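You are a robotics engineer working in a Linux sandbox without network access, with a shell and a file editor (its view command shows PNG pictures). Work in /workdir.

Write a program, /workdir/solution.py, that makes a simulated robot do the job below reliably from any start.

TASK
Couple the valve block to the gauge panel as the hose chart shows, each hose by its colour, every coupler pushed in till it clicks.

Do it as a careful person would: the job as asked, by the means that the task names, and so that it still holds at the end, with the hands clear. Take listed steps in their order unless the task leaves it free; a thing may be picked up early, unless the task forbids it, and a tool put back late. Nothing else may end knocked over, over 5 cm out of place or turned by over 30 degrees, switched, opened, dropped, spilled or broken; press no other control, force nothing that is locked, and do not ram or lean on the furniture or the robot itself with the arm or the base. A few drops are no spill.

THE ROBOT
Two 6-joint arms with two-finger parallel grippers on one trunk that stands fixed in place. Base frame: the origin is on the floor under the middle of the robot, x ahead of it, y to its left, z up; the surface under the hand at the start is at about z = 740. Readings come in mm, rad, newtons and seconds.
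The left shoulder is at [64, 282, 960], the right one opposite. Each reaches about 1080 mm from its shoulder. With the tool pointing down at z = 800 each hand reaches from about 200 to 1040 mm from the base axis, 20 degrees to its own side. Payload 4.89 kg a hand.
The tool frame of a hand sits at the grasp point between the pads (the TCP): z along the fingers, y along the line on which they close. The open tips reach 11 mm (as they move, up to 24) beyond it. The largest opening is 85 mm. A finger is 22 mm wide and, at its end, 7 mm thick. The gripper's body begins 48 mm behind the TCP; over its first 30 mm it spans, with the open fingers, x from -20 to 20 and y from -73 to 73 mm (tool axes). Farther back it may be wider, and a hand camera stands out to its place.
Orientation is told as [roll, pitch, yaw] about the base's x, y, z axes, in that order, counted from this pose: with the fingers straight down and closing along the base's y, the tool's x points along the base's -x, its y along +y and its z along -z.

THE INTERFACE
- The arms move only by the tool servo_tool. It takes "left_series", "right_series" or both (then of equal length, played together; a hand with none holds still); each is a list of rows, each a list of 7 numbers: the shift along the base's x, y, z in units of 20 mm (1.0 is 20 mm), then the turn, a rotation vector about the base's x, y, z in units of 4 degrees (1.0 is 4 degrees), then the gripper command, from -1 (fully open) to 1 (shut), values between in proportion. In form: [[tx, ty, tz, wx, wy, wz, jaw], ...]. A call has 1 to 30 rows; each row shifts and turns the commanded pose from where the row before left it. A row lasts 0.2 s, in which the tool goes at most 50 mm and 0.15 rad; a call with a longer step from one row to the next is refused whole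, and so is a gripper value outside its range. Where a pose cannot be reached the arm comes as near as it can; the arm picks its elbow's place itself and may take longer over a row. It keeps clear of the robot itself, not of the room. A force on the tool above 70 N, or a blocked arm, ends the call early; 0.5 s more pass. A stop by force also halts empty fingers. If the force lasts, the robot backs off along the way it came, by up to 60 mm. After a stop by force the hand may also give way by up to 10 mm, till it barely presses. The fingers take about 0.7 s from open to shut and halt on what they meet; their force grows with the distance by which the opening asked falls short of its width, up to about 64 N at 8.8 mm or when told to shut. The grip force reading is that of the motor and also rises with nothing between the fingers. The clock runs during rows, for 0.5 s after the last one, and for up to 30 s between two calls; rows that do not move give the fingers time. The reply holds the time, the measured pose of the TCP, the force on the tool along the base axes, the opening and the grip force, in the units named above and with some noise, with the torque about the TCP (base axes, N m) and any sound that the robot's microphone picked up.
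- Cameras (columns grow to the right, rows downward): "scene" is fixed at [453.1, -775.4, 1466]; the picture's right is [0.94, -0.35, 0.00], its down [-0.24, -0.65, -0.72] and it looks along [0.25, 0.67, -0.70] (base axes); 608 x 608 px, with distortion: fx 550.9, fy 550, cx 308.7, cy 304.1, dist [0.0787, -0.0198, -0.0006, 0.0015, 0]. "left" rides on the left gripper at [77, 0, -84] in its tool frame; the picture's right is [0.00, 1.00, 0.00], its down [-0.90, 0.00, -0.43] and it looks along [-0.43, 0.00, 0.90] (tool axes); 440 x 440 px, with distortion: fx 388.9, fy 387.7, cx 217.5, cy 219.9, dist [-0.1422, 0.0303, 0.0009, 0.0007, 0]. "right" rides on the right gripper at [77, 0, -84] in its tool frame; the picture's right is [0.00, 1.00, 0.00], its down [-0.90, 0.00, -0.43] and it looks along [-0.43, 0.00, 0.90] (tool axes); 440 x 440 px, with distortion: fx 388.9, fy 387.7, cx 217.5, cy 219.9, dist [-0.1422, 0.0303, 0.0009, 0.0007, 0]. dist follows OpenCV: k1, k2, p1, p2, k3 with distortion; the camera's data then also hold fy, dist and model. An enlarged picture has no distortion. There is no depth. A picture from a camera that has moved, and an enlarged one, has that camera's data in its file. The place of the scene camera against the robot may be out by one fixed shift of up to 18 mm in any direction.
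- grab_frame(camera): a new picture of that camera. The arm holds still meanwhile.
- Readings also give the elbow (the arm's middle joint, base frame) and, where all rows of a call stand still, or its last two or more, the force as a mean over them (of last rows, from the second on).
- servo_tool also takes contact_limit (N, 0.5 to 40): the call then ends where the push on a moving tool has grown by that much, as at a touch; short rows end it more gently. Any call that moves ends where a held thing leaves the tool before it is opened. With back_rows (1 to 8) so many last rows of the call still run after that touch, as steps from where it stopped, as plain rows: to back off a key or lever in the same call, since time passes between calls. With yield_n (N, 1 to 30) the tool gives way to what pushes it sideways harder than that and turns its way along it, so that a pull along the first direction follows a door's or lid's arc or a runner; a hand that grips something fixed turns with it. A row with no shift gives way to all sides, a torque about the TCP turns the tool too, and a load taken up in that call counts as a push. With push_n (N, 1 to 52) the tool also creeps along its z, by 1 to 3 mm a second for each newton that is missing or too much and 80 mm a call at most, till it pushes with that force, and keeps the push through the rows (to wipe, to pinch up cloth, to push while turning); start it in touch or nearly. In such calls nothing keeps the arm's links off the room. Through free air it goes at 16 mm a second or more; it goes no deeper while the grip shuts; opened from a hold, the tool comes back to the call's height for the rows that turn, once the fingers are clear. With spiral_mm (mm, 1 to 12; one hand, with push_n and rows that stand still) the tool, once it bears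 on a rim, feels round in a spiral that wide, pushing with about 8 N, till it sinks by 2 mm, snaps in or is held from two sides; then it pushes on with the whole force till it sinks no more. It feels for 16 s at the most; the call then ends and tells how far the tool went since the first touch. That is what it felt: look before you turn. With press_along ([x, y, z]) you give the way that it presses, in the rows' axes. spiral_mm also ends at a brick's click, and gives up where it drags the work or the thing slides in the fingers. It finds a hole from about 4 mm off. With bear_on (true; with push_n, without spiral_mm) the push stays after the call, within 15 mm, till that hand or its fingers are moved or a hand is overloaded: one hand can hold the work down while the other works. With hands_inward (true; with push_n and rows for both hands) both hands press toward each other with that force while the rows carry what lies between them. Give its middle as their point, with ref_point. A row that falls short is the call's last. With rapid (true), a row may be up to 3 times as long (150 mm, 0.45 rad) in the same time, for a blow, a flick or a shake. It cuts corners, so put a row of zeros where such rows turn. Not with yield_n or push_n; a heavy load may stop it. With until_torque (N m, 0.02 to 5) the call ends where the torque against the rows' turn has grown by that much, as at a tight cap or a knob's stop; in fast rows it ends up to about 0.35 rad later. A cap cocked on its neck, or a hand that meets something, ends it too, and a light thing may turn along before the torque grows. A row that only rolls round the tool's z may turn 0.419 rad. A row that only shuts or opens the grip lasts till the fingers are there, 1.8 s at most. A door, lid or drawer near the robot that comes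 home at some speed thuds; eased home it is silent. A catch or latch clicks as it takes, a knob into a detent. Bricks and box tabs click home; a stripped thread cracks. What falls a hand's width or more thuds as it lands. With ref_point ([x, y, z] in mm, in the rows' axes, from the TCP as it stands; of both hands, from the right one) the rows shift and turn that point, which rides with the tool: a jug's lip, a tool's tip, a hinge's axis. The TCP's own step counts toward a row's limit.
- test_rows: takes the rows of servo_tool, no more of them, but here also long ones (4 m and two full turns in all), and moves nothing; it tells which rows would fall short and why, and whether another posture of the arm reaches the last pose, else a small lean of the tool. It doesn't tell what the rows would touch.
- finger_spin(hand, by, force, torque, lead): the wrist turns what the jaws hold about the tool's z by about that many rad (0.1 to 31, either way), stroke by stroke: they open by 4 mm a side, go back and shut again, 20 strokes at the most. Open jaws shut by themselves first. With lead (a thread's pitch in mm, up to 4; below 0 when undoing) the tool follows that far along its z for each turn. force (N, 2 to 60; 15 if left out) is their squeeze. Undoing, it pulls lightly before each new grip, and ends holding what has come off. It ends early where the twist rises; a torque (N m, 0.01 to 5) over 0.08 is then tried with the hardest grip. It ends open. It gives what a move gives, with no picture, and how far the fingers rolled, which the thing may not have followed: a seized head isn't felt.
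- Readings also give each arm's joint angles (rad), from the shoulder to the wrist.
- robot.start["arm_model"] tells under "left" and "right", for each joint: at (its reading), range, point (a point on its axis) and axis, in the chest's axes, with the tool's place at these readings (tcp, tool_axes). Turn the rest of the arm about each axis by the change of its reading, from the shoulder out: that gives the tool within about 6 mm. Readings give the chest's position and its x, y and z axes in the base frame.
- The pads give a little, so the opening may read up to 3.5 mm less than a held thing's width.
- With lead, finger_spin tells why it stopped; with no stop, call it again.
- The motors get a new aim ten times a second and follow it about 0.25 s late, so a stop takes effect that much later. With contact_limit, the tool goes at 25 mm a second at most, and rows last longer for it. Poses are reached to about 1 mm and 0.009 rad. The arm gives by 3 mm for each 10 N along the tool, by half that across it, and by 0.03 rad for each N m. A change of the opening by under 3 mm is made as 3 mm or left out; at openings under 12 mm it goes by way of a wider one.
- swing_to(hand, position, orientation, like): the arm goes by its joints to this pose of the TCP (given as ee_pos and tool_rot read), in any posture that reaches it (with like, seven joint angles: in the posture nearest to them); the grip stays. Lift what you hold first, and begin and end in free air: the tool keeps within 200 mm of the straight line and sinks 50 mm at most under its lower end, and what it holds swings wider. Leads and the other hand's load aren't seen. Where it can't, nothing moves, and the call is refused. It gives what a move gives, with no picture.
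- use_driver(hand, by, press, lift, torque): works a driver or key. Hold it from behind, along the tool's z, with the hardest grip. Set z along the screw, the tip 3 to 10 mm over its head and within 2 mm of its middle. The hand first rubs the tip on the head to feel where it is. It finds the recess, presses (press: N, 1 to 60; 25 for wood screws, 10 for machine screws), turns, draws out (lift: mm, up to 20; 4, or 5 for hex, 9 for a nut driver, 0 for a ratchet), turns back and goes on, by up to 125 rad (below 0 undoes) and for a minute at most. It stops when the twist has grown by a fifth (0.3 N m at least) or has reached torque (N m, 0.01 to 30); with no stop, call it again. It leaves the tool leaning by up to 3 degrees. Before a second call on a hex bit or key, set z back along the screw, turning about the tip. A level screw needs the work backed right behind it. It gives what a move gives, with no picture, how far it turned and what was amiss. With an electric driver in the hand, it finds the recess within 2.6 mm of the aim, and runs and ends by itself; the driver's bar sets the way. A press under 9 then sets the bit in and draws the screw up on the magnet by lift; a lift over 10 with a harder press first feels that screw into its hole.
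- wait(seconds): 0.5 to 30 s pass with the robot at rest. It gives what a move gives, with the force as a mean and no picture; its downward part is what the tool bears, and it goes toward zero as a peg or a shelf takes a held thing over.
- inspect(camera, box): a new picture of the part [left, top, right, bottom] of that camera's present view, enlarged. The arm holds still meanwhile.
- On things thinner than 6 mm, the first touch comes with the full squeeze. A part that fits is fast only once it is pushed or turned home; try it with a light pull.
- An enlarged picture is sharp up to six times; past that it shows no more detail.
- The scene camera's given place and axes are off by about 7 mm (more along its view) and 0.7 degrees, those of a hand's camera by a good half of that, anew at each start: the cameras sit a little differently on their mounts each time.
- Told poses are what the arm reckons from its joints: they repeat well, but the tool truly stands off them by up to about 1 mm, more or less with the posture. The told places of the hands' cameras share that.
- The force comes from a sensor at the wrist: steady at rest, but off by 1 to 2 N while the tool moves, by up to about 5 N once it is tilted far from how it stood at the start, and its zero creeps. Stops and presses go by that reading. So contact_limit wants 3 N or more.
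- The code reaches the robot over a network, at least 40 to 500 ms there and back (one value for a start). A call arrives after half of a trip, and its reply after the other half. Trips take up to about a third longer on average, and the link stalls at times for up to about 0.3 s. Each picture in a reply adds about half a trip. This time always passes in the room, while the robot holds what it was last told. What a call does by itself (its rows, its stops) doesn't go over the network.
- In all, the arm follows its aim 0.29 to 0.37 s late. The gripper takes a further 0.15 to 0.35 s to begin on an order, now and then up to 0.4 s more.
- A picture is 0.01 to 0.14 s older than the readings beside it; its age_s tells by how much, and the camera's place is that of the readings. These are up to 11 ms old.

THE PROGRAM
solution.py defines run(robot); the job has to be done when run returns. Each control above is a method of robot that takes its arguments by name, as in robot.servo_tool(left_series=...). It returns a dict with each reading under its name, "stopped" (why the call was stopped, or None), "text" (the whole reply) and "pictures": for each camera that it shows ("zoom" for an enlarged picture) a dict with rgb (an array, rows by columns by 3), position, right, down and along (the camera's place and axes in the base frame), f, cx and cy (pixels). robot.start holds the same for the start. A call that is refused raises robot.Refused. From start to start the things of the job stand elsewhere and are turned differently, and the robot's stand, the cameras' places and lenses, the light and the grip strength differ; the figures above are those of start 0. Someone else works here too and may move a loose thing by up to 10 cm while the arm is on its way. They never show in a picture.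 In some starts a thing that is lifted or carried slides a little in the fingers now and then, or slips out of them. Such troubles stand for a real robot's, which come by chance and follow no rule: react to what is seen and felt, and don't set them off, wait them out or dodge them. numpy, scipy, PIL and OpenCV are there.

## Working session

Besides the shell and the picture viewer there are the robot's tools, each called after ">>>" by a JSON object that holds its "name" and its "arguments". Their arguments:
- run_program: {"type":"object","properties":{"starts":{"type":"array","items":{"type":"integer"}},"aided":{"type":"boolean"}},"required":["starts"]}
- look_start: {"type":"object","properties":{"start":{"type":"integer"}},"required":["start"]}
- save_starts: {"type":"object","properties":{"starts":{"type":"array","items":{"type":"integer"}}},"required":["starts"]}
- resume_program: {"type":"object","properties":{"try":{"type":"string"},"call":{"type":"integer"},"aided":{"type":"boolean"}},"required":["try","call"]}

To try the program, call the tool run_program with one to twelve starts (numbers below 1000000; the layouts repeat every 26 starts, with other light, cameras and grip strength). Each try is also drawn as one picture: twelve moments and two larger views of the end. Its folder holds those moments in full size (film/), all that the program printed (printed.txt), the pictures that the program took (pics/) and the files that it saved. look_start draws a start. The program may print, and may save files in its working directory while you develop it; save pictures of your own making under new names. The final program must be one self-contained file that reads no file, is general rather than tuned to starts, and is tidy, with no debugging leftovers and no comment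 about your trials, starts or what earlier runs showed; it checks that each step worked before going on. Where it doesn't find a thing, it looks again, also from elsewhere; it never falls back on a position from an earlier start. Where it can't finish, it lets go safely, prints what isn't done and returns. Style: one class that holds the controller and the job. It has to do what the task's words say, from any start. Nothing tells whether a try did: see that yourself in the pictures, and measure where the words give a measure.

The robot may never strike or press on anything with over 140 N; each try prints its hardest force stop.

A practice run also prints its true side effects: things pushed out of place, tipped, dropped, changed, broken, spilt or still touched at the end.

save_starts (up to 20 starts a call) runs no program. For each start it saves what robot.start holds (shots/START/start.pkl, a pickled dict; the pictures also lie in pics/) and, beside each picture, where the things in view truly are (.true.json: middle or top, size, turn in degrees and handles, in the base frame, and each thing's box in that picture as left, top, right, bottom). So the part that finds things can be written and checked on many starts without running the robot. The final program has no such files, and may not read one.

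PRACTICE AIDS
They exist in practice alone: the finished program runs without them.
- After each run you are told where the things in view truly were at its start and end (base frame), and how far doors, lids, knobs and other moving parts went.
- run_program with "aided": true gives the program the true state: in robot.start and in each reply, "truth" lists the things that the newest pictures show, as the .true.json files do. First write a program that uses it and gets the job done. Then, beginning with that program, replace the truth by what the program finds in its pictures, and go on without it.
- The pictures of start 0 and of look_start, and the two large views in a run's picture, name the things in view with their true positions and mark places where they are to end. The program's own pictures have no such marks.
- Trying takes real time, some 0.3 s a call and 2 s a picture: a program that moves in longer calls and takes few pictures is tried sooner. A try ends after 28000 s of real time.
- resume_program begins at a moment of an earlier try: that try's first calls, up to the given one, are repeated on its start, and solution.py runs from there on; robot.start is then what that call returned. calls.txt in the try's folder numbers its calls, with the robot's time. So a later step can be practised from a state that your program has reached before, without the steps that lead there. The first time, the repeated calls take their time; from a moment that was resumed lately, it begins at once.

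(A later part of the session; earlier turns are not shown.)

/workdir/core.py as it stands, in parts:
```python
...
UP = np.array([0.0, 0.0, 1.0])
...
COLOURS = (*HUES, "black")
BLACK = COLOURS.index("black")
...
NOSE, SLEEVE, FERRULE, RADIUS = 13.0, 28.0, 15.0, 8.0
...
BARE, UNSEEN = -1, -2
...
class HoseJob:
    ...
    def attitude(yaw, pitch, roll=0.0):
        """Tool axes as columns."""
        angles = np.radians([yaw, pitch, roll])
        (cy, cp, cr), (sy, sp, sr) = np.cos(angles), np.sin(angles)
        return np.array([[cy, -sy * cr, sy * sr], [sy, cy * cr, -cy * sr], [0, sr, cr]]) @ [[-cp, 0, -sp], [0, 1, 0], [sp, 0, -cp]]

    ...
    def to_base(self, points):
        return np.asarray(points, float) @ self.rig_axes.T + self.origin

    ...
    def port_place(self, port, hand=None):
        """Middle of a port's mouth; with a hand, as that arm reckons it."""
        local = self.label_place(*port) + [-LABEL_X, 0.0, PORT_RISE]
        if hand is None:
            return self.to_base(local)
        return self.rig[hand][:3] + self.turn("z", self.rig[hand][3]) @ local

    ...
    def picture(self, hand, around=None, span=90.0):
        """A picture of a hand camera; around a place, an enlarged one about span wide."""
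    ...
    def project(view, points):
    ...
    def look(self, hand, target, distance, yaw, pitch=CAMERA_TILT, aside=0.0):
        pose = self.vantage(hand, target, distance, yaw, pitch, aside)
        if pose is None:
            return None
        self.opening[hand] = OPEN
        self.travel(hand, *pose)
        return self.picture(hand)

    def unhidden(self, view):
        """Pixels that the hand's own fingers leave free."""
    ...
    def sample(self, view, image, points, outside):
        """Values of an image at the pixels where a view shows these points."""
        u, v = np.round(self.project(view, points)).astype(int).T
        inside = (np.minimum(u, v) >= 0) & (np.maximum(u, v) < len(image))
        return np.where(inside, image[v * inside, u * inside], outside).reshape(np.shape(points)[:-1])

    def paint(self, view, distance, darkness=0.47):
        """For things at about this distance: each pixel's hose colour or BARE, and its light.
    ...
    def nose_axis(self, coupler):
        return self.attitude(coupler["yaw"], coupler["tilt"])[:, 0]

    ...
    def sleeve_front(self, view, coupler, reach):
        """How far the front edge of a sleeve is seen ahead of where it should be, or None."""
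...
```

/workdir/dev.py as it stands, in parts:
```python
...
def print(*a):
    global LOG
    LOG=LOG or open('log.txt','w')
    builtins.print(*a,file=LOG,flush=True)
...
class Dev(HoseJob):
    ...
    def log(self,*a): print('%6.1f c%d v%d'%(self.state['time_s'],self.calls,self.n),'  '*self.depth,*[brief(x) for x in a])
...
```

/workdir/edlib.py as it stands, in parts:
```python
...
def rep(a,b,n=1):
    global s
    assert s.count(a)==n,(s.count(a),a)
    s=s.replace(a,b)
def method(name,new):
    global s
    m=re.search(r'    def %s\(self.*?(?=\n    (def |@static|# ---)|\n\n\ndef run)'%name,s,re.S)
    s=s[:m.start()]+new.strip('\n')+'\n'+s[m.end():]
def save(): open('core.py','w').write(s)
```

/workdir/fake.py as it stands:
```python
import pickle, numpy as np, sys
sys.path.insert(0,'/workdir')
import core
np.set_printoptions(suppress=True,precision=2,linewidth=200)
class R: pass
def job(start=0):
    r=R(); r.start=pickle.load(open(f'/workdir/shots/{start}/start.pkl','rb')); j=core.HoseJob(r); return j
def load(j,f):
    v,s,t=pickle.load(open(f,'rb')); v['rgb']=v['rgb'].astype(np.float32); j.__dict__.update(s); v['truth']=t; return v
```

```bash
cd /workdir && sed -n 780,1120p core.py
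```

```text
        fits = []
        for aside, tolerance in ((0.0, 2.0), (-2.5, 1.0), (2.5, 1.0)):
            change = np.r_[aside * rough[:2, 1], np.zeros(len(free) - 2)]
            change = least_squares(misses, change, loss="cauchy", f_scale=tolerance, max_nfev=20).x
            fits.append(least_squares(misses, change, loss="cauchy", f_scale=0.4, max_nfev=20))
        fit = min(fits, key=lambda fit: fit.cost)
        middle, axes, swell = placed(fit.x)
        share = (np.abs(fit.fun) < 0.8).sum() / sum((SLEEVE + 2 * RADIUS) * scale for _, _, scale in outlines)
        if share < 0.6 or abs(swell) > 1.1:
            return None
        yaw, tilt = np.degrees([np.arctan2(-axes[1, 0], -axes[0, 0]), np.arcsin(axes[2, 0])])
        return {**coupler, "middle": middle, "yaw": yaw, "tilt": tilt, "fit": share, "swell": swell}

    def sleeve_front(self, view, coupler, reach):
        """How far the front edge of a sleeve is seen ahead of where it should be, or None."""
        painted, light = self.paint(view, np.linalg.norm(coupler["middle"] - view["origin"]))
        if coupler["colour"] != "black":
            light = np.where(painted == COLOURS.index(coupler["colour"]), -1.0, 0.0)
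        shifts, arc = np.arange(-reach - 2.0, reach + 2.1, 0.5), np.radians(np.arange(-50, 51, 10))
        rims = np.array([[(SLEEVE / 2 + by, 7.3 * np.sin(a), -7.3 * np.cos(a)) for a in arc] for by in shifts])
        points = coupler["middle"] + rims @ self.attitude(coupler["yaw"], coupler["tilt"]).T
        profile = self.sample(view, np.where(self.unhidden(view), light, -1.0), points, -1.0)
        rise = np.minimum(profile[6:] - profile[:-6], 0.7).mean(1)
        if rise.max() < 0.3:
            return None
        return np.mean(shifts[3:-3][(rise > 0.9 * rise.max()) & (np.abs(np.arange(len(rise)) - rise.argmax()) < 6)])

    def examine(self, coupler, flip=False):
        """The exact pose of a coupler, from close views on either side of it, or None."""
        side = self.side_of(coupler)
        flip ^= bool(side * self.nose_axis(coupler)[1] > 0.7)      # keeps the hand away from the rig
        yaw, sightings = coupler["yaw"] + 180.0 * flip, []
        for aside in (45.0, -45.0):
            whole = self.look(HANDS[side < 0], coupler["middle"], 280.0, yaw, 20.0, aside)
            found = [c for c in (self.find_couplers(*self.top_view(whole), coupler["colour"]) if whole else [])
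                     if np.linalg.norm(c["middle"] - coupler["middle"]) < 20]
            if not found:
                return None
            coupler = min(found, key=lambda c: np.linalg.norm(c["middle"] - coupler["middle"]))
            sightings.append((self.picture(whole["hand"], (whole, coupler["middle"])), coupler))
        fitted = self.fit_sleeve(sightings)
        if fitted is None or not 2.0 < self.to_rig(fitted["middle"])[2] < 45.0:
            return None
        fitted["flat"] = self.to_rig(fitted["middle"])[2] < RADIUS + 2.5 and abs(fitted["tilt"]) < 7
        if fitted["flat"]:
            fitted["middle"][2], fitted["tilt"] = self.origin[2] + RADIUS, 0.0
        return fitted

    def side_of(self, coupler):
        return 1 if self.to_rig(coupler["middle"])[1] > 0 else -1

    def failures_at(self, coupler):
        return sum(np.linalg.norm(coupler["middle"] - place) < 12.0 for place in self.awkward)

    def find_end(self, colour):
        """The lying coupler of a hose that is best taken, with a hand and a lean for it; None if none is at hand."""
        side = self.side[colour]
        for strips in ((470 * side, 260 * side), (0, -260 * side, -470 * side, 260 * side)):
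            plan, light = self.survey(strips)
            couplers = self.find_couplers(plan, light, colour)
            couplers.sort(key=lambda c: max(4.0 - c["score"], 0) + 20 * self.crowding(plan, c) + 3 * self.failures_at(c)
                          + self.best_way(c)[0] + 0.003 * np.linalg.norm(c["middle"] - self.origin))
            for coupler in couplers[:3]:
                while self.failures_at(coupler) < 4:
                    fitted = self.examine(coupler, self.failures_at(coupler) % 2 == 1)
                    way = fitted and self.best_way(fitted)[1]
                    if way:
                        return fitted, *way
                    self.awkward += [coupler["middle"]] * (1 if coupler["score"] > 1.0 and not fitted else 4)
            if any(coupler["score"] > 2.0 for coupler in couplers):
                break
        return None

    def hanging_sleeve(self, view, colour, guess):
        """The line of sight to a sleeve that hangs near a guessed place, or None."""
        distance = np.linalg.norm(guess - view["origin"])
        scale, (painted, light) = view["K"][0, 0] / distance, self.paint(view, distance)
        mask = painted == COLOURS.index(colour)
        if colour == "black":
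            mask |= (painted == BARE) & (light < np.log(0.63))
        mask = cv2.morphologyEx((mask & self.unhidden(view)).astype(np.uint8), cv2.MORPH_CLOSE, self.disc(2.5 * scale))
        count, _, boxes, middles = cv2.connectedComponentsWithStats(cv2.morphologyEx(mask, cv2.MORPH_OPEN, self.disc(11 * scale)))
        options = [(np.linalg.norm(middles[piece] - self.project(view, guess)[0]) / scale, piece) for piece in range(1, count)
                   if 11 < boxes[piece, 2:4].min() / scale and 16 < boxes[piece, 2:4].max() / scale < 45]
        if not options or min(options)[0] > 110.0:
            return None
        ray = self.straighten(view, middles[min(options)[1]])[0] @ view["axes"]
        return ray / np.linalg.norm(ray)

    def await_rest(self, whole, colour, guess):
        """Wait till a hanging sleeve has stopped swinging, or for a minute."""
        for _ in range(10):
            rays = []
            while len(rays) < 3:
                rays.append(self.hanging_sleeve(self.picture(whole["hand"], (whole, guess), 130.0), colour, guess))
                if rays[-1] is None or np.linalg.norm(rays[-1] - rays[0]) > 0.004:
                    break
                self.pause(0.5)
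            else:
                return
            self.pause(5.0)

    def find_hanging(self, hand, colour, guess):
        """The exact pose of a coupler that hangs near a guessed place, from close views of it, or None."""
        heading, sightings = self.heading(hand, guess), []
        for aside in (25.0, -25.0, 0.0, -50.0):
            whole = self.look(hand, guess, 260.0, heading + SIDE[hand] * aside, -30.0)
            ray = self.hanging_sleeve(whole, colour, guess) if whole else None
            if ray is None:
                continue
            guess = whole["origin"] + ray * ((guess - whole["origin"]) @ ray)
            if not sightings:
                self.await_rest(whole, colour, guess)
            zoom = self.picture(hand, (whole, guess))
            ray = self.hanging_sleeve(zoom, colour, guess)
            if ray is None:
                continue
            for other_zoom, other_ray in sightings:
                ranges, miss = np.linalg.lstsq(np.c_[ray, -other_ray], other_zoom["origin"] - zoom["origin"], rcond=None)[:2]
                if ray @ other_ray < 0.96 and miss[0] < 25.0:
                    coupler = self.fit_hanging((other_zoom, zoom), colour, zoom["origin"] + ranges[0] * ray)
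                    if coupler:
                        return coupler
            sightings.append((zoom, ray))
        return None

    def fit_hanging(self, views, colour, middle):
        """The pose of a coupler that two views show near this place; a bent hose may hold it aslant."""
        for yaw, tilt in ((0.0, -90.0), *itertools.product(range(0, 360, 60), [-55.0])):
            coupler = {"colour": colour, "middle": middle, "yaw": yaw, "tilt": tilt}
            for _ in range(2):
                coupler = coupler and self.fit_sleeve([(view, coupler) for view in views])
            if coupler and coupler["tilt"] < -25.0:
                return coupler
        return None

    def order_of_work(self):
        """The colours: a hose before those that it lies on, and otherwise the ones nearest to the rig first.

        A hose that goes to the far end of the valve block will sag over the last gauge port there, so it waits for that one.
        """
        first = 1 if self.busy == "left" else -1
        plan = self.survey([first * y for y in (260, 470, -260, -470)])[0]
        masks = {colour: (plan == number).astype(np.uint8) for number, colour in enumerate(COLOURS)}
        offset, covered = {}, {}
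        for colour, mask in masks.items():
            across = np.nonzero(cv2.morphologyEx(mask, cv2.MORPH_OPEN, self.disc(3)))[1] - BENCH_Y
            offset[colour] = np.median(across) if len(across) else 0.0
            self.side[colour] = 1 if offset[colour] >= 0 else -1
            between = np.zeros(mask.shape, bool)
            for angle, reach in itertools.product(np.radians(np.arange(0, 180, 15)), (6, 10, 15)):
                step = np.round(reach * np.array([np.cos(angle), np.sin(angle)])).astype(int)
                between |= (np.roll(mask, step, (0, 1)) & np.roll(mask, -step, (0, 1))) > 0
            for other in COLOURS:
                covered[colour, other] = np.sum(between & (masks[other] > 0)) if other != colour else 0
        far = {colour: 5 if self.side[colour] > 0 else 0 for colour in COLOURS}
        order, left = [], list(COLOURS)
        while left:
            order.append(min(left, key=lambda colour: (
                sum(covered[colour, other] > 2 * covered[other, colour] + 15 for other in left),
                any(self.chart[colour][1][1] == self.chart[other][0][1] == far[colour]
                    for other in left if other != colour), abs(offset[colour]))))
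            left.remove(order[-1])
        return order

    # ------------------------------------------------------------------ planning a coupler's way

    def anchor(self, colour):
        """The port in which a coupler of this hose stands, or None."""
        return next((port for port in self.chart[colour] if port in self.standing), None)

    def free_ports(self, colour):
        return [port for port in self.chart[colour] if port not in self.standing]

    def grasp_pose(self, coupler, lean):
        """Pose that has the fingertips round a sleeve, with the hand leaning back over the hose."""
        pitch = lean + coupler["tilt"]
        grip = coupler["middle"] - GRIP_BEHIND * self.nose_axis(coupler)
        return grip - self.attitude(coupler["yaw"], pitch) @ GRIP, coupler["yaw"], pitch

    def can_grasp(self, hand, coupler, lean, fixtures):
        place, yaw, pitch = self.grasp_pose(coupler, lean)
        return (0 <= pitch <= 62 and self.reaches(hand, place, yaw, pitch)
                and self.clearance(hand, place, yaw, pitch, fixtures=fixtures) > 5)

    def plug_yaw(self, hand, port, lean):
        """The best yaw for plugging with a hand that leans so against the coupler, or None."""
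        if lean < LEAST_LEAN[port[0]]:
            return None
        mouth = self.port_place(port)
        others = [self.port_place(other) for other in self.standing if other != port]
        options = []
        for yaw in SIDE[hand] * np.arange(-80, 31, 10):     # keeps the wrist away from the other arm
            axes = self.attitude(yaw, lean - 90.0)
            place = mouth + 23.5 * UP - axes @ GRIP
            if not self.reaches(hand, place + 30.0 * UP, yaw, lean - 90.0):
                continue
            if self.clearance(hand, place, yaw, lean - 90.0) < 4:
                continue
            lens = place + axes @ CAMERA
            room = min([np.linalg.norm((lens - other)[:2]) for other in others] + [70.0])
            options.append((0.25 * abs(yaw) - room, yaw))
        return min(options)[1] if options else None

    def best_way(self, coupler):
        """The cost of the best way to take a lying coupler, and its hand and lean or None."""
        free, ways = self.free_ports(coupler["colour"]), [(10.0, None)]
        for (far, hand), lean in itertools.product(enumerate(self.hands_by_distance(coupler["middle"])), range(0, 61, 5)):
            if not self.can_grasp(hand, coupler, lean, FIXTURES):
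                continue
            among_loops = bool(self.standing) and not self.can_grasp(hand, coupler, lean, FIXTURES + LOOPS)
            plugs = [self.plug_yaw(hand, port, lean) is not None for port in free]
            if len(free) == 1:
                cost = 0.0 if plugs[0] and not among_loops else np.inf
            else:
                onward = any(plugs[n] and self.plug_yaw(OTHER[hand], free[1 - n], LEAN) is not None for n in (0, 1))
                cost = 2.0 * (not onward) + 3.0 * among_loops
            ways.append((cost + 2.5 * far + abs(lean - 35) / 100, (hand, lean)))
        return min(ways, key=lambda way: way[0])

    def hanging_place(self, hand):
        """A place beside the rig, on this hand's side, where the other hand reaches a hanging coupler with ease."""
        for x, y in ((0.0, 300.0), (-25.0, 285.0), (-50.0, 270.0), (-70.0, 245.0), (-90.0, 220.0)):
            place = self.to_base([x, SIDE[hand] * y, HOISTED - HANG])
            if self.reaches(OTHER[hand], place, self.heading(OTHER[hand], place), LEAN - 90.0, margin=60.0):
                break
        return place

    def hanging_grasp(self, hand, coupler):
        """The best pose and lean for taking a hanging coupler, with the hand clear of the hose above it; or None."""
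        nose, ways = self.nose_axis(coupler), [(np.inf, None)]
        grip = coupler["middle"] - GRIP_BEHIND * nose
        for off, lean in itertools.product(range(-70, 71, 10), (LEAN, LEAST_LEAN[GAUGE])):
            yaw = 0.8 * self.heading(hand, grip) + off
            x, y, z = nose @ self.turn("z", yaw)
            pitch, roll = lean - np.degrees(np.arccos(-x)), np.degrees(np.arctan2(y, -z))
            pose = grip - self.attitude(yaw, pitch, roll) @ GRIP, yaw, pitch, roll
            if (-80.0 < pitch < -26.0 and self.reaches(hand, *pose)
                    and self.clearance(hand, *pose, fixtures=FIXTURES + LOOPS + LITTER) > 10.0):
                ways.append((abs(off) + abs(roll) + 4.0 * (LEAN - lean), (pose, lean)))
        return min(ways, key=lambda way: way[0])[1]

    def share_out(self, colour):
        """Which of the hands that hold a hose is to plug which of its free ports, the gauge port first; or None."""
        holders = [hand for hand in (self.busy, OTHER[self.busy]) if self.held[hand]]
        for hands in itertools.permutations(holders):
            pairs = list(zip(hands, self.free_ports(colour)))
            if all(self.held[hand]["sound"] and self.plug_yaw(hand, port, self.held[hand]["lean"]) is not None
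                   for hand, port in pairs):
                return pairs
        return None

    # ------------------------------------------------------------------ taking, carrying and laying couplers

    def pick(self, hand, coupler, lean):
        """Go to a lying coupler, look at it once more, and take it."""
        place, yaw, pitch = self.grasp_pose(coupler, lean)
        self.opening[hand] = NARROW if self.failures_at(coupler) else AJAR
        self.awkward.append(coupler["middle"])
        self.travel(hand, place + 22.0 * UP, yaw, pitch)
        self.go(hand, place + 18.0 * UP, yaw, pitch, rest=1)
        view = self.picture(hand)
        seen = self.fit_sleeve([(view, coupler)]) or self.recentred(view, coupler, 10.0)
        if np.linalg.norm(seen["middle"] - coupler["middle"]) > 1.5:
            coupler = seen
            place, yaw, pitch = self.grasp_pose(coupler, lean)
            self.go(hand, place + 14.0 * UP, yaw, pitch, rest=1)
        self.grasp(hand, coupler, lean)
        self.awkward.pop()

    def recentred(self, view, coupler, reach):
        """The coupler, shifted along its axis to where a close view shows it."""
        ahead = self.sleeve_front(view, coupler, reach)
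        if ahead is None:
            raise Trouble(f"the {coupler['colour']} coupler is not between the fingers")
        return {**coupler, "middle": coupler["middle"] + ahead * self.nose_axis(coupler)}

    def grasp(self, hand, coupler, lean):
        """Lower the fingers round a coupler, till they touch the bench if it lies flat, and lift it."""
        place, yaw, pitch = self.grasp_pose(coupler, lean)
        spare = RADIUS + (self.attitude(yaw, pitch) @ (HEEL - GRIP))[2] if coupler["flat"] else 0.0
        self.go(hand, place - (spare + 3.5) * coupler["flat"] * UP, yaw, pitch, speed=3.0, contact_limit=5.0)
        short = self.pose(hand)[0][2] - place[2] + spare
        if short > 2.5:
            self.opening[hand] = 48.0       # a finger that rests on something shoves it aside
            self.shift(hand, -4.0 * UP, speed=1.5, rest=2)
            raise Trouble(f"the fingers met something beside the {coupler['colour']} coupler")
        if coupler["flat"]:
            coupler = {**coupler, "middle": coupler["middle"] + short * UP}
        if self.state["stopped"]:
            self.shift(hand, max(spare + 0.2, 1.0) * UP)
        self.take_hold(hand, coupler, lean)
        self.shift(hand, 40.0 * UP)
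        self.check_grip(hand)

    def take_hold(self, hand, coupler, lean):
        width = self.set_jaws(hand, 0.0)
        if not self.holds_sleeve(hand):
            raise Trouble(f"the grip on the {coupler['colour']} coupler was {width} mm wide")
        place, axes = self.pose(hand)
        tip = coupler["middle"] + (SLEEVE / 2 + NOSE) * self.nose_axis(coupler)
        self.held[hand] = {"colour": coupler["colour"], "lean": lean, "nose": (tip - place) @ axes * [1, 0, 1],
                           "sound": True, "hoists": 0}

    def holds_sleeve(self, hand):
        return -1.2 < self.state[hand + "_width"] - 2 * RADIUS < 1.8

    def check_grip(self, hand):
        if not self.holds_sleeve(hand):
            raise Trouble("the coupler slipped out of the fingers")

    def hoist(self, hand):
        """Lift a hose by the held end till it hangs free beside the rig; gives the place of its other end, roughly."""
        self.take_over(hand)
        held, side = self.held[hand], SIDE[hand]
        yaw, pitch = side * TWISTS[held["hoists"]], np.clip(held["lean"] - 60.0, -45.0, -30.0)
        self.side[held["colour"]], held["hoists"] = side, held["hoists"] + 1
        x, y, z = self.to_rig(self.pose(hand)[0])
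        high = HOISTED + 140.0      # where a hose that is looped round this one drops off
        way = [(self.to_base([max(x, -70.0), y, max(z, 140.0)]), *self.angles(hand)),
               (self.to_base([max(x, -70.0), y, high]), 0.0, -40.0)]
        if side * y < 150.0:        # the hanging end is to pass in front of the coupled hoses
            way += [(self.to_base([-130.0, across, high]), 0.0, -40.0) for across in (y, side * 220.0)]
        end = self.hanging_place(hand)
        top = end + self.turn("z", yaw) @ [held["lean"] - 105.0, 0.0, HANG]
        self.move(hand, way + [(self.at_height(top, high), side * TWISTS[0], -40.0)], speed=25.0, contact_limit=18.0)
        self.move(hand, [(top, yaw, pitch)], speed=15.0)
        self.check_grip(hand)
        return end

    def take_hanging(self, hand, guess):
        """Take the hanging end of the hose that the other hand has hoisted, and bring the two hands side by side."""
        holder = OTHER[hand]
        colour = self.held[holder]["colour"]
        coupler = self.find_hanging(hand, colour, guess)
        self.check_grip(holder)
        way = coupler and self.hanging_grasp(hand, coupler)
        if not way:
            raise Trouble(f"the hanging end of the {colour} hose was not {'within reach' if coupler else 'found'}")
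        (place, *angles), lean = way
```

```bash
cd /workdir && sed -n 1120,1460p core.py
```

```text
        (place, *angles), lean = way
        before = place - 70.0 * self.turn("z", angles[0])[:, 0]
        self.opening[hand] = 40.0
        self.move(hand, [(before - 40.0 * self.turn("z", angles[0])[:, 0], *angles), (before, *angles)], speed=20.0)
        self.move(hand, [(place, *angles)], speed=8.0, rest=1)
        self.take_hold(hand, coupler, lean)
        self.check_grip(holder)
        top = self.pose(holder)[0]
        beside = self.at_height(top + SIDE[hand] * SPAN * self.rig_axes[:, 1], CARRIED)
        self.move(hand, [(beside, 0.0, lean - 90.0)], speed=20.0)
        self.move(holder, [(self.at_height(top, CARRIED), -25.0 * SIDE[holder], self.angles(holder)[1])], speed=20.0)
        self.check_grip(hand)

    def carry(self, hand, place, yaw, pitch):
        """Take a held coupler to a pose over a place, above the coupled hoses; a hand on the other end keeps beside it."""
        other = OTHER[hand]
        self.take_over(hand)
        start = self.pose(hand)[0]
        x, y, z = self.to_rig(start)
        if z < CARRIED - 40.0:
            inward = self.to_base([x, np.clip(y, -220.0, 220.0), CARRIED])
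            self.move(hand, [(self.at_height(start, max(z, 130.0)), *self.angles(hand)), (inward, yaw, pitch)], speed=25.0)
        poses = {hand: (self.at_height(place, CARRIED), yaw, pitch)}
        if self.held[other]:
            poses[other] = (self.at_height(place + SIDE[other] * SPAN * self.rig_axes[:, 1], CARRIED),
                            -25.0 * SIDE[other], max(self.held[other]["lean"] - 90.0, -50.0))
        self.move_together(poses)

    def lay_down(self, hand):
        """Put a held coupler down on the bench, as far out as its hose allows."""
        anchor, pitch = self.anchor(self.held[hand]["colour"]), max(self.held[hand]["lean"] - 90.0, -50.0)
        if anchor:
            y = self.label_place(*anchor)[1] + 130.0 * SIDE[hand]
        else:
            y = (SPAN if self.held[OTHER[hand]] else 400.0) * SIDE[hand]
        spot = self.to_base([-90.0, y, 45.0])
        if self.to_rig(self.pose(hand)[0])[2] > HOISTED - 30.0:     # a hanging hose is drawn out, so that it does not kink
            self.take_over(hand)
            self.move(hand, [(self.to_base([160.0, y, HOISTED - 30.0]), 0.0, -30.0),
                             (self.to_base([-60.0, y, CARRIED]), 0.0, -30.0)], speed=20.0)
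        self.carry(hand, spot, 0.0, pitch)
        self.go(hand, spot, 0.0, pitch, speed=15.0, contact_limit=10.0)
        self.release(hand)

    def release(self, hand):
        self.set_jaws(hand, max(AJAR, self.opening[hand]))
        self.held[hand] = None
        self.shift(hand, 40.0 * UP, contact_limit=12.0)

    # ------------------------------------------------------------------ plugging

    def heard_click(self):
        return any("snap" in sound or "click" in sound for sound in self.sounds)

    def nose_in_hand(self, hand):
        """Where the tip of the held coupler is in the tool frame, after a look whether it has slid along."""
        held, (yaw, pitch) = self.held[hand], self.angles(hand)
        coupler = {"colour": held["colour"], "yaw": yaw, "tilt": pitch - held["lean"]}
        coupler["middle"] = self.point(hand, held["nose"]) - (SLEEVE / 2 + NOSE) * self.nose_axis(coupler)
        slid = self.sleeve_front(self.picture(hand), coupler, 10.0) or 0.0
        return held["nose"] + (abs(slid) > 1.5) * slid * self.nose_axis(coupler) @ self.pose(hand)[1]

    def plug(self, hand, port):
        """Carry the held coupler to a port, set it in and push it till it clicks."""
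        held = self.held[hand]
        yaw, pitch = self.plug_yaw(hand, port, held["lean"]), held["lean"] - 90.0
        mouth, axes, ahead = self.port_place(port, hand), self.attitude(yaw, pitch), self.turn("z", yaw)[:, 0]
        place = mouth - axes @ held["nose"]
        detours = [self.turn("z", yaw)[:, :2] @ detour for detour in DETOURS]
        detours = [detour for detour in detours
                   if not detour.any() or self.clearance(hand, place + detour + 7.0 * UP, yaw, pitch) > 2.0]
        detour = detours[self.balks[port] % len(detours)]
        self.carry(hand, place + detour, yaw, pitch)
        self.move(hand, [(place + detour + 60.0 * UP, yaw, pitch)], speed=20.0, rest=1)
        self.check_grip(hand)
        nose = self.nose_in_hand(hand)
        place, held["sound"] = mouth - axes @ nose, False
        for attempt in range(3):
            if attempt:
                self.sweep_mouth(hand, place, yaw, pitch, ahead if attempt == 1 else axes[:, 1])
            way = [place + detour + 6.0 * UP] * (attempt == 0) + [place + 7.0 * UP]
            self.follow(hand, [(spot, yaw, pitch) for spot in way], speed=10.0, rest=1)
            self.go(hand, place + 5.0 * UP + (0.0, -2.0, 2.0)[attempt] * ahead, yaw, pitch, rest=1)
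            self.check_grip(hand)
            if self.enter_bore(hand, nose, mouth):
                break
            self.shift(hand, 30.0 * UP)
        else:
            self.balks[port] += 1
            self.rise(hand, CARRIED)
            raise Trouble(f"the bore of port {self.port_name(port)} was not found")
        self.standing[port], self.held[hand] = held["colour"], None
        if self.heard_click():
            self.clicked.add(port)
            self.back_off(hand, yaw, pitch)
            return
        tip = self.point(hand, nose)
        axis = tip + ahead * ((mouth - tip) @ ahead)
        self.press_home(hand, port, axis + (NOSE + SLEEVE) * UP, yaw, held["lean"])

    def sweep_mouth(self, hand, place, yaw, pitch, way):
        """Wipe the nose across a port, to move a hose that may lie on it."""
        self.go(hand, place - 17.0 * way + 22.0 * UP, yaw, pitch, speed=10.0)
        self.go(hand, place - 17.0 * way + 1.5 * UP, yaw, pitch, speed=4.0, contact_limit=5.0)
        self.go(hand, place + 16.0 * way + 1.5 * UP, yaw, pitch, speed=4.0, contact_limit=5.0)

    def enter_bore(self, hand, nose, mouth):
        """Lower the nose into the port below it; tells whether the bore holds it."""
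        self.sounds.clear()
        self.shift(hand, -26.0 * UP, speed=2.0, contact_limit=15.0)
        for searched in (False, True):
            self.check_grip(hand)
            depth = mouth[2] - self.point(hand, nose)[2]
            if self.heard_click() or (4.0 < depth < 11.5 and self.held_sideways(hand)):
                return True
            if searched or depth > 9.0 or depth < -2.5:
                return False
            self.play({hand: [self.row(hand)] * 2}, push_n=18.0, spiral_mm=5.0, press_along=[0.0, 0.0, -1.0])

    def held_sideways(self, hand):
        """Whether the held coupler meets a wall on both sides."""
        across, pushes = self.pose(hand)[1][:, 1], []
        idle = self.force(hand)
        for by in (2.5, -5.0):
            self.shift(hand, by * across, rest=1)
            pushes.append(-np.sign(by) * (self.force(hand) - idle) @ across)
        self.shift(hand, 2.5 * across)
        return min(pushes) > 1.5 and sum(pushes) > 5.0

    def press_home(self, hand, port, shoulder, yaw, lean):
        """Take a standing coupler by its ferrule and push it home; one that does not click is drawn out again."""
        axes, ahead = self.attitude(yaw, lean - 90.0), self.turn("z", yaw)[:, 0]
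        self.sounds.clear()
        for higher in (2.0, 6.0, 10.0):
            self.set_jaws(hand, AJAR - 3.0)
            self.go(hand, shoulder - 0.5 * ahead + higher * UP - axes @ TOE, yaw, lean - 90.0, speed=8.0, rest=1)
            width = self.set_jaws(hand, 0.0)
            if width < 13.5:
                break
        if width < 7.5:
            del self.standing[port]
            self.back_off(hand, yaw, lean - 90.0)
            raise Trouble(f"no coupler stands in port {self.port_name(port)}")
        home = self.point(hand, TOE)[2] < self.port_place(port, hand)[2] + SLEEVE + 2.0
        if width < 13.5:
            self.rock_down(hand, yaw, PUSHES[min(self.balks[port], len(PUSHES) - 1)])
        if self.heard_click() or (home and 7.5 < self.state[hand + "_width"] < 13.5):
            self.clicked.add(port)
            self.back_off(hand, yaw, lean - 90.0)
            return
        self.balks[port] += 1
        self.draw_out(hand, port, yaw, lean, 5.0)
        raise Trouble(f"no click at port {self.port_name(port)}")

    def rock_down(self, hand, yaw, limit):
        """Push on a coupler's shoulder till it has clicked, or with this force at most; rocking it, so that it cannot wedge."""
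        (ahead, across, _), idle = self.turn("z", yaw).T, self.force(hand)
        phase, clicked = np.linspace(0.0, np.pi, 7)[:, None], False
        self.shift(hand, -15.0 * UP - 1.5 * ahead, speed=3.0)
        for swing in range(14):
            push = (self.force(hand) - idle)[2]
            if clicked or self.state[hand + "_width"] < 7.5:
                break
            clicked = self.heard_click()
            if push > (30.0 if clicked else limit):
                break
            path = ((-1) ** (swing + 1) * 4.5 * np.sin(phase) * ahead + (-1) ** (swing // 2) * 2.0 * np.sin(2 * phase) * across
                    - 2.5 * phase / np.pi * UP)
            self.play({hand: [self.row(hand, step) for step in np.diff(path, axis=0)]})
        self.shift(hand, max(push, 0.0) / STIFFNESS * UP + 1.5 * ahead)

    def back_off(self, hand, yaw, pitch):
        """Let go of a standing coupler and draw the hand away from its hose."""
        self.set_jaws(hand, AJAR - 2.0)
        clear = self.pose(hand)[0] - 40.0 * self.attitude(yaw, pitch - 15.0)[:, 2]
        self.go(hand, clear, yaw, pitch, speed=12.0)
        self.shift(hand, -70.0 * self.attitude(yaw, pitch)[:, 2], speed=20.0)

    def come_to(self, port):
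        """Bring a hand's open fingers before the coupler that stands in a port; gives the hand, its yaw and its lean."""
        colour = self.standing.pop(port)
        ways = [(hand, self.plug_yaw(hand, port, lean), lean)
                for hand in self.hands_by_distance(self.port_place(port)) for lean in (50, 60)]
        self.standing[port] = colour
        hand, yaw, lean = next((way for way in ways if way[1] is not None), (None,) * 3)
        if hand is None:
            raise Trouble(f"port {self.port_name(port)} is out of reach")
        axes = self.attitude(yaw, lean - 90.0)
        before = self.port_place(port, hand) + (SLEEVE + 8.0) * UP - axes @ TOE - 40.0 * self.attitude(yaw, lean - 105.0)[:, 2]
        self.opening[hand] = AJAR - 3.0
        self.travel(hand, before - 70.0 * axes[:, 2], yaw, lean - 90.0)
        self.go(hand, before, yaw, lean - 90.0, speed=15.0, rest=1)
        return hand, yaw, lean

    def press_again(self, port):
        """Come back to a coupler that stands in its port, and push it home."""
        hand, yaw, lean = self.come_to(port)
        self.press_home(hand, port, self.port_place(port, hand) + (SLEEVE - 0.7) * UP, yaw, lean)

    def unplug(self, port):
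        hand, yaw, lean = self.come_to(port)
        self.draw_out(hand, port, yaw, lean, 1.0)

    def draw_out(self, hand, port, yaw, lean, gap):
        """Take the sleeve of a coupler that stands about so high over its port's mouth, and pull it out, rocking it."""
        coupler = {"colour": self.standing[port], "middle": self.port_place(port, hand) + (SLEEVE / 2 + gap) * UP,
                   "yaw": yaw, "tilt": -90.0}
        place, _, pitch = self.grasp_pose(coupler, lean)
        ahead = self.turn("z", yaw)[:, 0]
        for _ in range(3):
            self.set_jaws(hand, AJAR - 3.0)
            self.go(hand, place - 1.5 * UP, yaw, pitch, speed=5.0, rest=1, contact_limit=10.0)
            self.take_hold(hand, coupler, lean)
            idle, held, self.held[hand] = self.force(hand), self.held[hand], None
            for swing in range(7):
                self.play({hand: [self.row(hand, UP + (-1) ** swing * step * ahead) for step in (1.2, 1.2, -1.2, -1.2)]})
                if not self.holds_sleeve(hand):
                    break
                if swing >= 3 and (idle - self.force(hand))[2] < 6.0:
                    del self.standing[port]
                    self.clicked.discard(port)
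                    self.held[hand] = held
                    self.rise(hand, CARRIED)
                    return
        self.back_off(hand, yaw, pitch)
        raise Trouble(f"the coupler would not come out of port {self.port_name(port)}")

    def check_ports(self):
        """Look whether each sleeve sits on its port; one that is not seen so no longer counts as clicked."""
        doubtful = set(self.clicked)
        disc = np.array([(x, y, 0.0) for x, y in itertools.product(range(-6, 7, 2), repeat=2) if np.hypot(x, y) < 6.5])
        for y, yaw, pitch in ((0, 0, -20), (70, -25, -15), (-70, 25, -15), (-70, -20, -30), (70, 20, -30), (0, 0, -5)):
            view = doubtful and self.look(self.busy, self.to_base([70.0, y, 60.0]), 370.0, yaw, pitch)
            if not view:
                continue
            painted, light = self.paint(view, 370.0)[0], view["rgb"].max(2)
            dark = (light < 0.4 * np.percentile(light, 85)) & np.isin(painted, (BARE, BLACK))
            for port in list(doubtful):
                colour = self.standing[port]
                mask = (dark if colour == "black" else painted == COLOURS.index(colour)) & self.unhidden(view)
                foot, top = (self.sample(view, mask, self.port_place(port) + points, False).mean()
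                             for points in (disc, 0.6 * disc + 22.0 * UP))
                if foot > 0.8 and top > 0.6:
                    doubtful.remove(port)
        self.clicked -= doubtful

    # ------------------------------------------------------------------ the job

    @staticmethod
    def port_name(port):
        return PORT_NAMES[port[0]][port[1]]

    def work_on(self, colour):
        """One step toward having a hose coupled; tells whether there was one to take."""
        holders, free = [hand for hand in HANDS if self.held[hand]], self.free_ports(colour)
        loose = [port for port in self.chart[colour] if port in self.standing and port not in self.clicked]
        if len(holders) == 1 and len(free) == 2:
            if self.held[holders[0]]["hoists"] < len(TWISTS):
                self.take_hanging(OTHER[holders[0]], self.hoist(holders[0]))
            else:
                self.lay_down(holders[0])
        elif holders:
            pairs = self.share_out(colour)
            if pairs:
                self.plug(*pairs[0])
            else:       # the worst grip is given up, to take that end anew
                self.lay_down(min(holders, key=lambda hand: (self.held[hand]["sound"], self.held[hand]["lean"])))
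        elif loose:
            self.press_again(loose[0])
        else:
            end = self.find_end(colour)
            if end:
                coupler, hand, lean = end
                self.side[colour] = self.side_of(coupler)
                self.pick(hand, coupler, lean)
            elif self.anchor(colour):       # hoisting the hose by its coupled end brings the other one out
                self.unplug(self.anchor(colour))
            else:
                return False
        return True

    def recover(self):
        """After a step that failed: open and lift a hand that has no coupler rightly in its fingers."""
        for hand in set(HANDS) - self.parked:
            if not (self.held[hand] and self.holds_sleeve(hand)):
                self.release(hand)

    def let_go(self):
        """Put down whatever the hands hold."""
        for hand, step in itertools.product(HANDS, (self.lay_down, self.release)):
            if self.held[hand]:
                self.attempt(step, hand)

    def attempt(self, step, *arguments):
        """What a step gives, or None if it ran into trouble."""
        try:
            return step(*arguments)
        except (Trouble, self.robot.Refused) as trouble:
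            print(f"Trouble: {trouble}")
            self.recover()
            return None

    def connect(self, colour, steps):
        """Couple both ends of a hose, in so many steps at the most."""
        for _ in range(steps):
            if self.clicked.issuperset(self.chart[colour]) or self.attempt(self.work_on, colour) is False:
                break
        self.let_go()

    def undone(self):
        return [f"{colour} hose to port {self.port_name(port)}"
                for colour, ports in self.chart.items() for port in ports if port not in self.clicked]

    def do_job(self):
        self.find_rig()
        for hand in ("right", "left"):
            self.calibrate(hand)
        self.read_chart()
        order = self.order_of_work()
        for _ in range(4):
            for colour in order:
                self.connect(colour, 16)
            self.check_ports()
            for port in set(self.standing) - self.clicked:
                self.connect(self.standing[port], 1)
            if not self.undone():
                return
            self.awkward.clear()

    def run(self):
        self.attempt(self.do_job)
        self.let_go()
        for hand in (self.busy, OTHER[self.busy]):
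            self.attempt(self.park, hand)
        undone = self.undone() if self.chart else ["all hoses"]
        print("Not done: " + ", ".join(undone) if undone else "All six hoses are coupled.")


def run(robot):
    HoseJob(robot).run()
```

```bash
cd /workdir && cat dev.py && cat t15.py && cat edlib.py
```

```text
import pickle, time, traceback, builtins
LOG=None; CAP=2100; SCENES=True
def print(*a):
    global LOG
    LOG=LOG or open('log.txt','w')
    builtins.print(*a,file=LOG,flush=True)
def brief(o):
    if isinstance(o,np.ndarray): return str(np.round(o,1)) if o.size<12 else 'arr'
    if isinstance(o,dict): return '{'+' '.join(brief(v) for k,v in o.items())+'}' if len(o)<9 else 'dict'
    if isinstance(o,(list,tuple)): return '('+' '.join(brief(v) for v in o[:8])+')'
    if isinstance(o,(float,np.floating)): return '%.1f'%o if abs(o)>2 else '%.2f'%o
    return str(o)
class Dev(HoseJob):
    n=0; calls=0; depth=0; verbose=False
    def log(self,*a): print('%6.1f c%d v%d'%(self.state['time_s'],self.calls,self.n),'  '*self.depth,*[brief(x) for x in a])
    def note(self,r):
        self.calls+=1
        if r.get('heard'): self.log('HEARD',r['heard'])
        if r.get('truth'): self.truth=r['truth']
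        return super().note(r)
    def dump(self,v,name):
        pickle.dump((v,{k:getattr(self,k) for k in 'origin rig_axes rig mount tint standing clicked chart side awkward busy held parked balks'.split()},self.state.get('truth')),open(name,'wb'))
    def picture(self,*a,**k):
        v=super().picture(*a,**k)
        self.dump({**v,'rgb':v['rgb'].astype(np.uint8)},f'v{self.n:03d}.pkl'); self.n+=1
        return v
    def play(self,series,**o):
        ok=super().play(series,**o); hand=list(series)[0]
        if (not ok and ('as much as was asked' not in self.state['text'] or o.get('contact_limit',0)>15)) or 'spiral_mm' in o: self.log('!!',str([l[:260] for l in self.state['text'].split('\n') if not l.startswith(('left_','right_','chest','time_s','left joints','right joints'))]))
        if self.verbose: self.log('.',self.point(hand,self.verbose[0])-self.verbose[1],np.array(self.angles(hand)),self.force(hand),self.state[hand+'_width'])
        return ok
    def scene(self): self.note(self.robot.grab_frame(camera='scene'))
    def enter_bore(self,hand,nose,mouth):
        self.verbose=(nose,mouth)
        try: return super().enter_bore(hand,nose,mouth)
        finally: self.verbose=False
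    def press_home(self,hand,port,*a):
        self.verbose=(TOE,self.port_place(port,hand))
        try: return super().press_home(hand,port,*a)
        finally: self.verbose=False
    def near(self,colour,p):
        t=[x for x in self.state.get('truth') or [] if x['name']==colour+' coupler']
        return t and min(t,key=lambda x:np.linalg.norm(np.array(x['centre'])-p))
    def nose_in_hand(self,hand):
        n=super().nose_in_hand(hand); h=self.held[hand]; p,a=self.pose(hand); yaw,pitch=self.angles(hand)
        c={'yaw':yaw,'tilt':pitch-h['lean']}; m=p+a@n-(SLEEVE/2+NOSE)*self.nose_axis(c); x=self.near(h['colour'],p)
        if x: self.log('inhand',(x['centre']-m)@self.attitude(c['yaw'],c['tilt']),x['tilt'],'w',self.state[hand+'_width'])
        return n
    def hanging_sleeve(self,view,colour,guess):
        r=super().hanging_sleeve(view,colour,guess); x=self.near(colour,guess)
        self.log('hang',r is not None,*([x['centre']-guess,self.to_rig(x['centre']),x['tilt']] if x else [])); return r
    def fit_hanging(self,*a):
        r=super().fit_hanging(*a)
        x=r and self.near(r['colour'],r['middle']); self.log('hangfit',r and (r['tilt'],r['yaw'],r['fit'],r['swell']),*([r['middle']-x['centre'],self.to_rig(x['centre']),x['tilt']] if x else []))
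        return r
    def pause(self,s):
        if s>2: self.log('swinging')
        super().pause(s)
    def examine(self,c,*a):
        r=super().examine(c,*a)
        t=[x for x in self.state.get('truth') or [] if x['name']==c['colour']+' coupler']
        if t and r:
            x=min(t,key=lambda x:np.linalg.norm(np.array(x['centre'])-r['middle'])); self.log('err',r['middle']-x['centre'],self.wrap(r['yaw']-x['yaw']-90),x['tilt'])
        if r: self.log('rig',self.to_rig(r['middle']).round(),round(r['yaw']),round(r['tilt']))
        return r
    def work_on(self,colour):
        if self.state['time_s']>CAP: raise SystemError('time cap')
        self.dump(None,f's{self.calls:04d}.pkl')
        try: return super().work_on(colour)
        finally: self.scene() if SCENES else None
    def calibrate(self,hand):
        super().calibrate(hand); self.log(hand,self.rig[hand],self.mount[hand],self.tint[hand])
    def check_ports(self):
        before=set(self.clicked); super().check_ports(); self.log('doubtful',str(before-self.clicked))
def traced(name):
    f=getattr(Dev,name)
    def g(self,*a,**k):
        t=time.process_time(); self.log('>',name,*[x for x in a if not (isinstance(x,np.ndarray) and x.size>12)]) if name in LOUD else None; self.depth+=1
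        try: r=f(self,*a,**k)
        finally: self.depth-=1
        if r is not None or name not in LOUD: self.log('<',name,r,'cpu',time.process_time()-t)
        return r
    setattr(Dev,name,g)
LOUD='work_on pick lay_down hoist take_hanging plug press_home recover sweep_mouth press_again unplug draw_out'.split()
for _n in LOUD+'hanging_grasp chart_rows order_of_work examine enter_bore held_sideways sleeve_front'.split(): traced(_n)
def run(robot):
    np.set_printoptions(suppress=True,precision=2,linewidth=200)
    j=Dev(robot); t=time.time()
    try: j.run()
    except Exception: print(traceback.format_exc())
    j.scene(); j.log('END real',time.time()-t)
from fake import *
import glob,re,itertools
from core import *
disc = np.array([(x, y, 0.0) for x, y in itertools.product(range(-6, 7, 2), repeat=2) if np.hypot(x, y) < 6.5])
for d in sorted(glob.glob('runs/02[24]_start*')):
    j=job(int(d.split('start')[1])%26); L=[l for l in open(d+'/log.txt') if re.match(r' *[\d.]+ c',l)]
    for i,l in enumerate(L):
        if 'doubtful' in l and 'set()' not in l:
            a=int(L[i-1].split()[2][1:]); b=int(l.split()[2][1:]); ports=eval(l.split('doubtful ')[1])
            for port in ports:
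                o=[]
                for n in range(a,b):
                    v=load(j,f'{d}/v{n:03d}.pkl'); colour=j.standing[port]
                    painted, light = j.paint(v, 370.0)[0], v["rgb"].max(2)
                    dark = (light < 0.4 * np.percentile(light, 85)) & np.isin(painted, (BARE, BLACK))
                    own=(dark if colour == "black" else painted == COLOURS.index(colour)); hid=((painted>BARE)|dark)&~own|~j.unhidden(v)
                    P=[j.port_place(port)+p for p in (disc,0.6*disc+22*UP)]
                    o.append('/'.join('%d-%d'%(10*j.sample(v,own&~hid,p,False).mean(),10*j.sample(v,hid,p,True).mean()) for p in P))
                print(d[5:],port,colour,o)
            break
import re
s=open('core.py').read()
def rep(a,b,n=1):
    global s
    assert s.count(a)==n,(s.count(a),a)
    s=s.replace(a,b)
def method(name,new):
    global s
    m=re.search(r'    def %s\(self.*?(?=\n    (def |@static|# ---)|\n\n\ndef run)'%name,s,re.S)
    s=s[:m.start()]+new.strip('\n')+'\n'+s[m.end():]
def save(): open('core.py','w').write(s)
```

```bash
cd /workdir && python t15.py 2>&1 | cut -c1-220; nproc; uptime
```

```text
022_start28 (1, 0) blue ['0-8/10-0', '2-6/10-0', '0-9/0-10', '1-7/5-4', '5-3/10-0', '3-4/10-0']
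022_start28 (1, 5) black ['3-6/10-0', '0-10/0-10', '7-2/9-0', '4-5/5-4', '4-5/10-0', '2-7/0-9']
022_start39 (1, 0) blue ['0-8/10-0', '7-1/10-0', '0-9/0-10', '0-9/10-0', '0-10/10-0', '6-1/0-10']
022_start39 (1, 1) green ['5-4/5-4', '9-0/1-8', '9-0/0-10', '0-8/7-2', '7-0/7-1', '9-0/0-10']
022_start47 (1, 0) blue ['3-4/10-0', '2-5/10-0', '0-9/0-10', '2-5/10-0', '1-5/10-0', '6-1/10-0']
024_start29 (1, 2) red ['10-0/1-6', '3-6/1-6', '2-5/0-9', '7-2/8-0', '10-0/0-3', '0-8/8-0']
024_start31 (1, 1) green ['0-8/10-0', '1-6/10-0', '0-9/10-0', '0-9/10-0', '2-6/0-8', '3-4/10-0']
024_start31 (1, 2) red ['1-6/0-8', '2-4/10-0', '1-5/0-7', '1-6/10-0', '0-6/6-3', '4-4/10-0']
024_start33 (1, 2) red ['10-0/0-7', '9-0/0-8', '10-0/4-5', '0-9/0-8', '10-0/0-7', '6-1/0-9']
024_start33 (1, 3) orange ['4-4/10-0', '4-3/10-0', '6-2/9-0', '0-7/0-10', '1-7/10-0', '7-2/9-0']
024_start38 (1, 1) green ['4-5/10-0', '7-1/7-2', '0-9/10-0', '3-6/7-1', '8-0/1-6', '5-4/9-0']
024_start38 (0, 2) yellow ['10-0/0-9', '7-2/8-1', '10-0/0-10', '10-0/1-8', '10-0/0-9', '4-5/4-5']
024_start47 (1, 0) blue ['7-0/10-0', '3-1/10-0', '0-6/0-10', '0-2/9-0', '2-1/10-0', '0-2/9-0']
024_start47 (1, 1) green ['0-3/0-10', '0-8/0-10', '0-1/0-10', '0-2/0-8', '0-2/0-9', '0-2/1-7']
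2
 23:17:11 up  8:29,  0 users,  load average: 0.23, 0.07, 0.02
```

```bash
cd /workdir && cat > ed7.py <<'EOF'
from edlib import *
method('check_ports', '''
    def check_ports(self):
        """Look whether each sleeve sits on its port; one whose port mostly shows bare no longer counts as clicked."""
        bare = {port: [] for port in self.clicked}
        disc = np.array([(x, y, 0.0) for x, y in itertools.product(range(-6, 7, 2), repeat=2) if np.hypot(x, y) < 6.5])
        for y, yaw, pitch in ((0, 0, -20), (70, -25, -15), (-70, 25, -15), (-70, -20, -30), (70, 20, -30), (0, 0, -5)):
            view = bare and self.look(self.busy, self.to_base([70.0, y, 60.0]), 370.0, yaw, pitch)
            if not view:
                continue
            painted, light, free = self.paint(view, 370.0)[0], view["rgb"].max(2), self.unhidden(view)
            dark = (light < 0.4 * np.percentile(light, 85)) & np.isin(painted, (BARE, BLACK))
            for port in list(bare):
                colour, mouth = self.standing[port], self.port_place(port)
                own = (dark if colour == "black" else painted == COLOURS.index(colour)) & free
                foot, top = (self.sample(view, own, mouth + points, False).mean() for points in (disc, 0.6 * disc + 22.0 * UP))
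                bare[port].append(self.sample(view, (painted == BARE) & ~dark & free, mouth + disc, False).mean())
                if foot > 0.8 and top > 0.6:
                    del bare[port]
        self.clicked -= {port for port, shares in bare.items() if shares and np.median(shares) > 0.45}
''')
rep("slid = self.sleeve_front(self.picture(hand), coupler, 10.0) or 0.0","slid = self.sleeve_front(self.picture(hand), coupler, 13.0) or 0.0")
save()
EOF
cp core.py core_v4c.py; python ed7.py && cat > t16.py <<'EOF'
from fake import *
import glob,re,itertools
from core import *
# nose_in_hand with reach 10 vs 13 on logged views
for d in sorted(glob.glob('runs/02[24]_start*')):
    j=job(int(d.split('start')[1])%26); L=[l for l in open(d+'/log.txt') if re.match(r' *[\d.]+ c',l)]
    print(d, [ (l.split()[2], l.split('sleeve_front')[1].split('cpu')[0].strip(), L[i+1].split('inhand')[1].strip()[:22]) for i,l in enumerate(L[:-1]) if 'sleeve_front' in l and 'inhand' in L[i+1] and (l.split('sleeve_front')[1].split()[0]=='None' or abs(float(l.split('sleeve_front')[1].split()[0]))>2)])
EOF
python t16.py; cat fake.py
```

```text
runs/022_start27 [('v176', '6.2', '[-6.7 -0.  -0.2] 5 w 1')]
runs/022_start28 []
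runs/022_start30 [('v123', 'None', '[-0.3 -0.4  1.3] 2 w 1')]
runs/022_start31 [('v65', '-3.2', '[-4.9  0.4 -8.8] 2 w 1'), ('v102', '-5.8', '[-0.7  1.4 -1.2] 0 w 1'), ('v179', '-4.2', '[-2.2  0.1 -0.5] 1 w 1')]
runs/022_start33 [('v123', 'None', '[-2.3  0.5  2. ] 1 w 1')]
runs/022_start35 []
runs/022_start36 []
runs/022_start38 []
runs/022_start39 [('v43', '-6.8', '[ 5.5 -0.2  1.1] 2 w 1')]
runs/022_start41 []
runs/022_start44 [('v70', 'None', '[-2.6 -1.1  0. ] 7 w 1')]
runs/022_start47 []
runs/024_start26 []
runs/024_start27 []
runs/024_start29 []
runs/024_start30 []
runs/024_start31 []
runs/024_start32 [('v108', '-10.5', '[10.5  0.1 -0.4] 2 w 1'), ('v133', '2.5', '[-2.6 -0.9  0.7] 1 w 1')]
runs/024_start33 []
runs/024_start35 []
runs/024_start38 []
runs/024_start39 []
runs/024_start41 []
runs/024_start47 []
import pickle, numpy as np, sys
sys.path.insert(0,'/workdir')
import core
np.set_printoptions(suppress=True,precision=2,linewidth=200)
class R: pass
def job(start=0):
    r=R(); r.start=pickle.load(open(f'/workdir/shots/{start}/start.pkl','rb')); j=core.HoseJob(r); return j
def load(j,f):
    v,s,t=pickle.load(open(f,'rb')); v['rgb']=v['rgb'].astype(np.float32); j.__dict__.update(s); v['truth']=t; return v
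```

```bash
cd /workdir && sed -i 's/coupler, 13.0) or 0.0/coupler, 10.0) or 0.0/' core.py && cat > t17.py <<'EOF'
from fake import *
from core import *
import cv2
from PIL import Image
out=[]
for d,n in [('022_start27',175),('022_start39',42),('024_start32',107),('024_start32',132),('022_start31',64),('022_start31',101),('022_start31',178),('022_start30',122),('022_start33',122),('022_start44',69),('024_start27',60),('024_start30',60)]:
    j=job(int(d.split('start')[1])%26); v=load(j,f'runs/{d}/v{n:03d}.pkl'); im=v['rgb'].astype(np.uint8).copy()
    h=j.held[v['hand']]
    if h:
        p,a=v['tool']; yaw=np.degrees(np.arctan2(-a[0,1],a[1,1])); pitch=np.degrees(np.arctan2(a[2,0],-a[2,2]))
        c={'colour':h['colour'],'yaw':yaw,'tilt':pitch-h['lean']}; c['middle']=p+a@h['nose']-(SLEEVE/2+NOSE)*j.nose_axis(c)
        arc=np.radians(np.arange(-50,51,10)); P=c['middle']+np.array([(14,7.3*np.sin(t),-7.3*np.cos(t)) for t in arc])@j.attitude(yaw,c['tilt']).T
        uv=j.project(v,P); m=uv.mean(0).astype(int)
        im=cv2.resize(im[max(m[1]-70,0):m[1]+70,m[0]-70:m[0]+70],None,fx=2.5,fy=2.5,interpolation=cv2.INTER_CUBIC)
        for u in (uv-(m-70))*2.5: cv2.circle(im,tuple(int(x) for x in u),1,(255,0,255),-1)
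        print(d,n,h['colour'],h['lean'],j.sleeve_front(v,c,10.0))
    im=cv2.resize(im,(350,350)); out.append(im)
Image.fromarray(np.vstack([np.hstack(out[i:i+4]) for i in (0,4,8)])).save('v/a.png')
EOF
python t17.py
```

```text
022_start27 175 black 35 6.25
022_start39 42 red 57.0 -6.75
024_start32 107 red 57.0 -10.5
024_start32 132 green 35 2.5
022_start31 64 yellow 57.0 -3.25
022_start31 101 yellow 57.0 -5.75
022_start31 178 green 57.0 -4.25
022_start30 122 red 57.0 None
022_start33 122 green 57.0 None
022_start44 69 red 57.0 None
```

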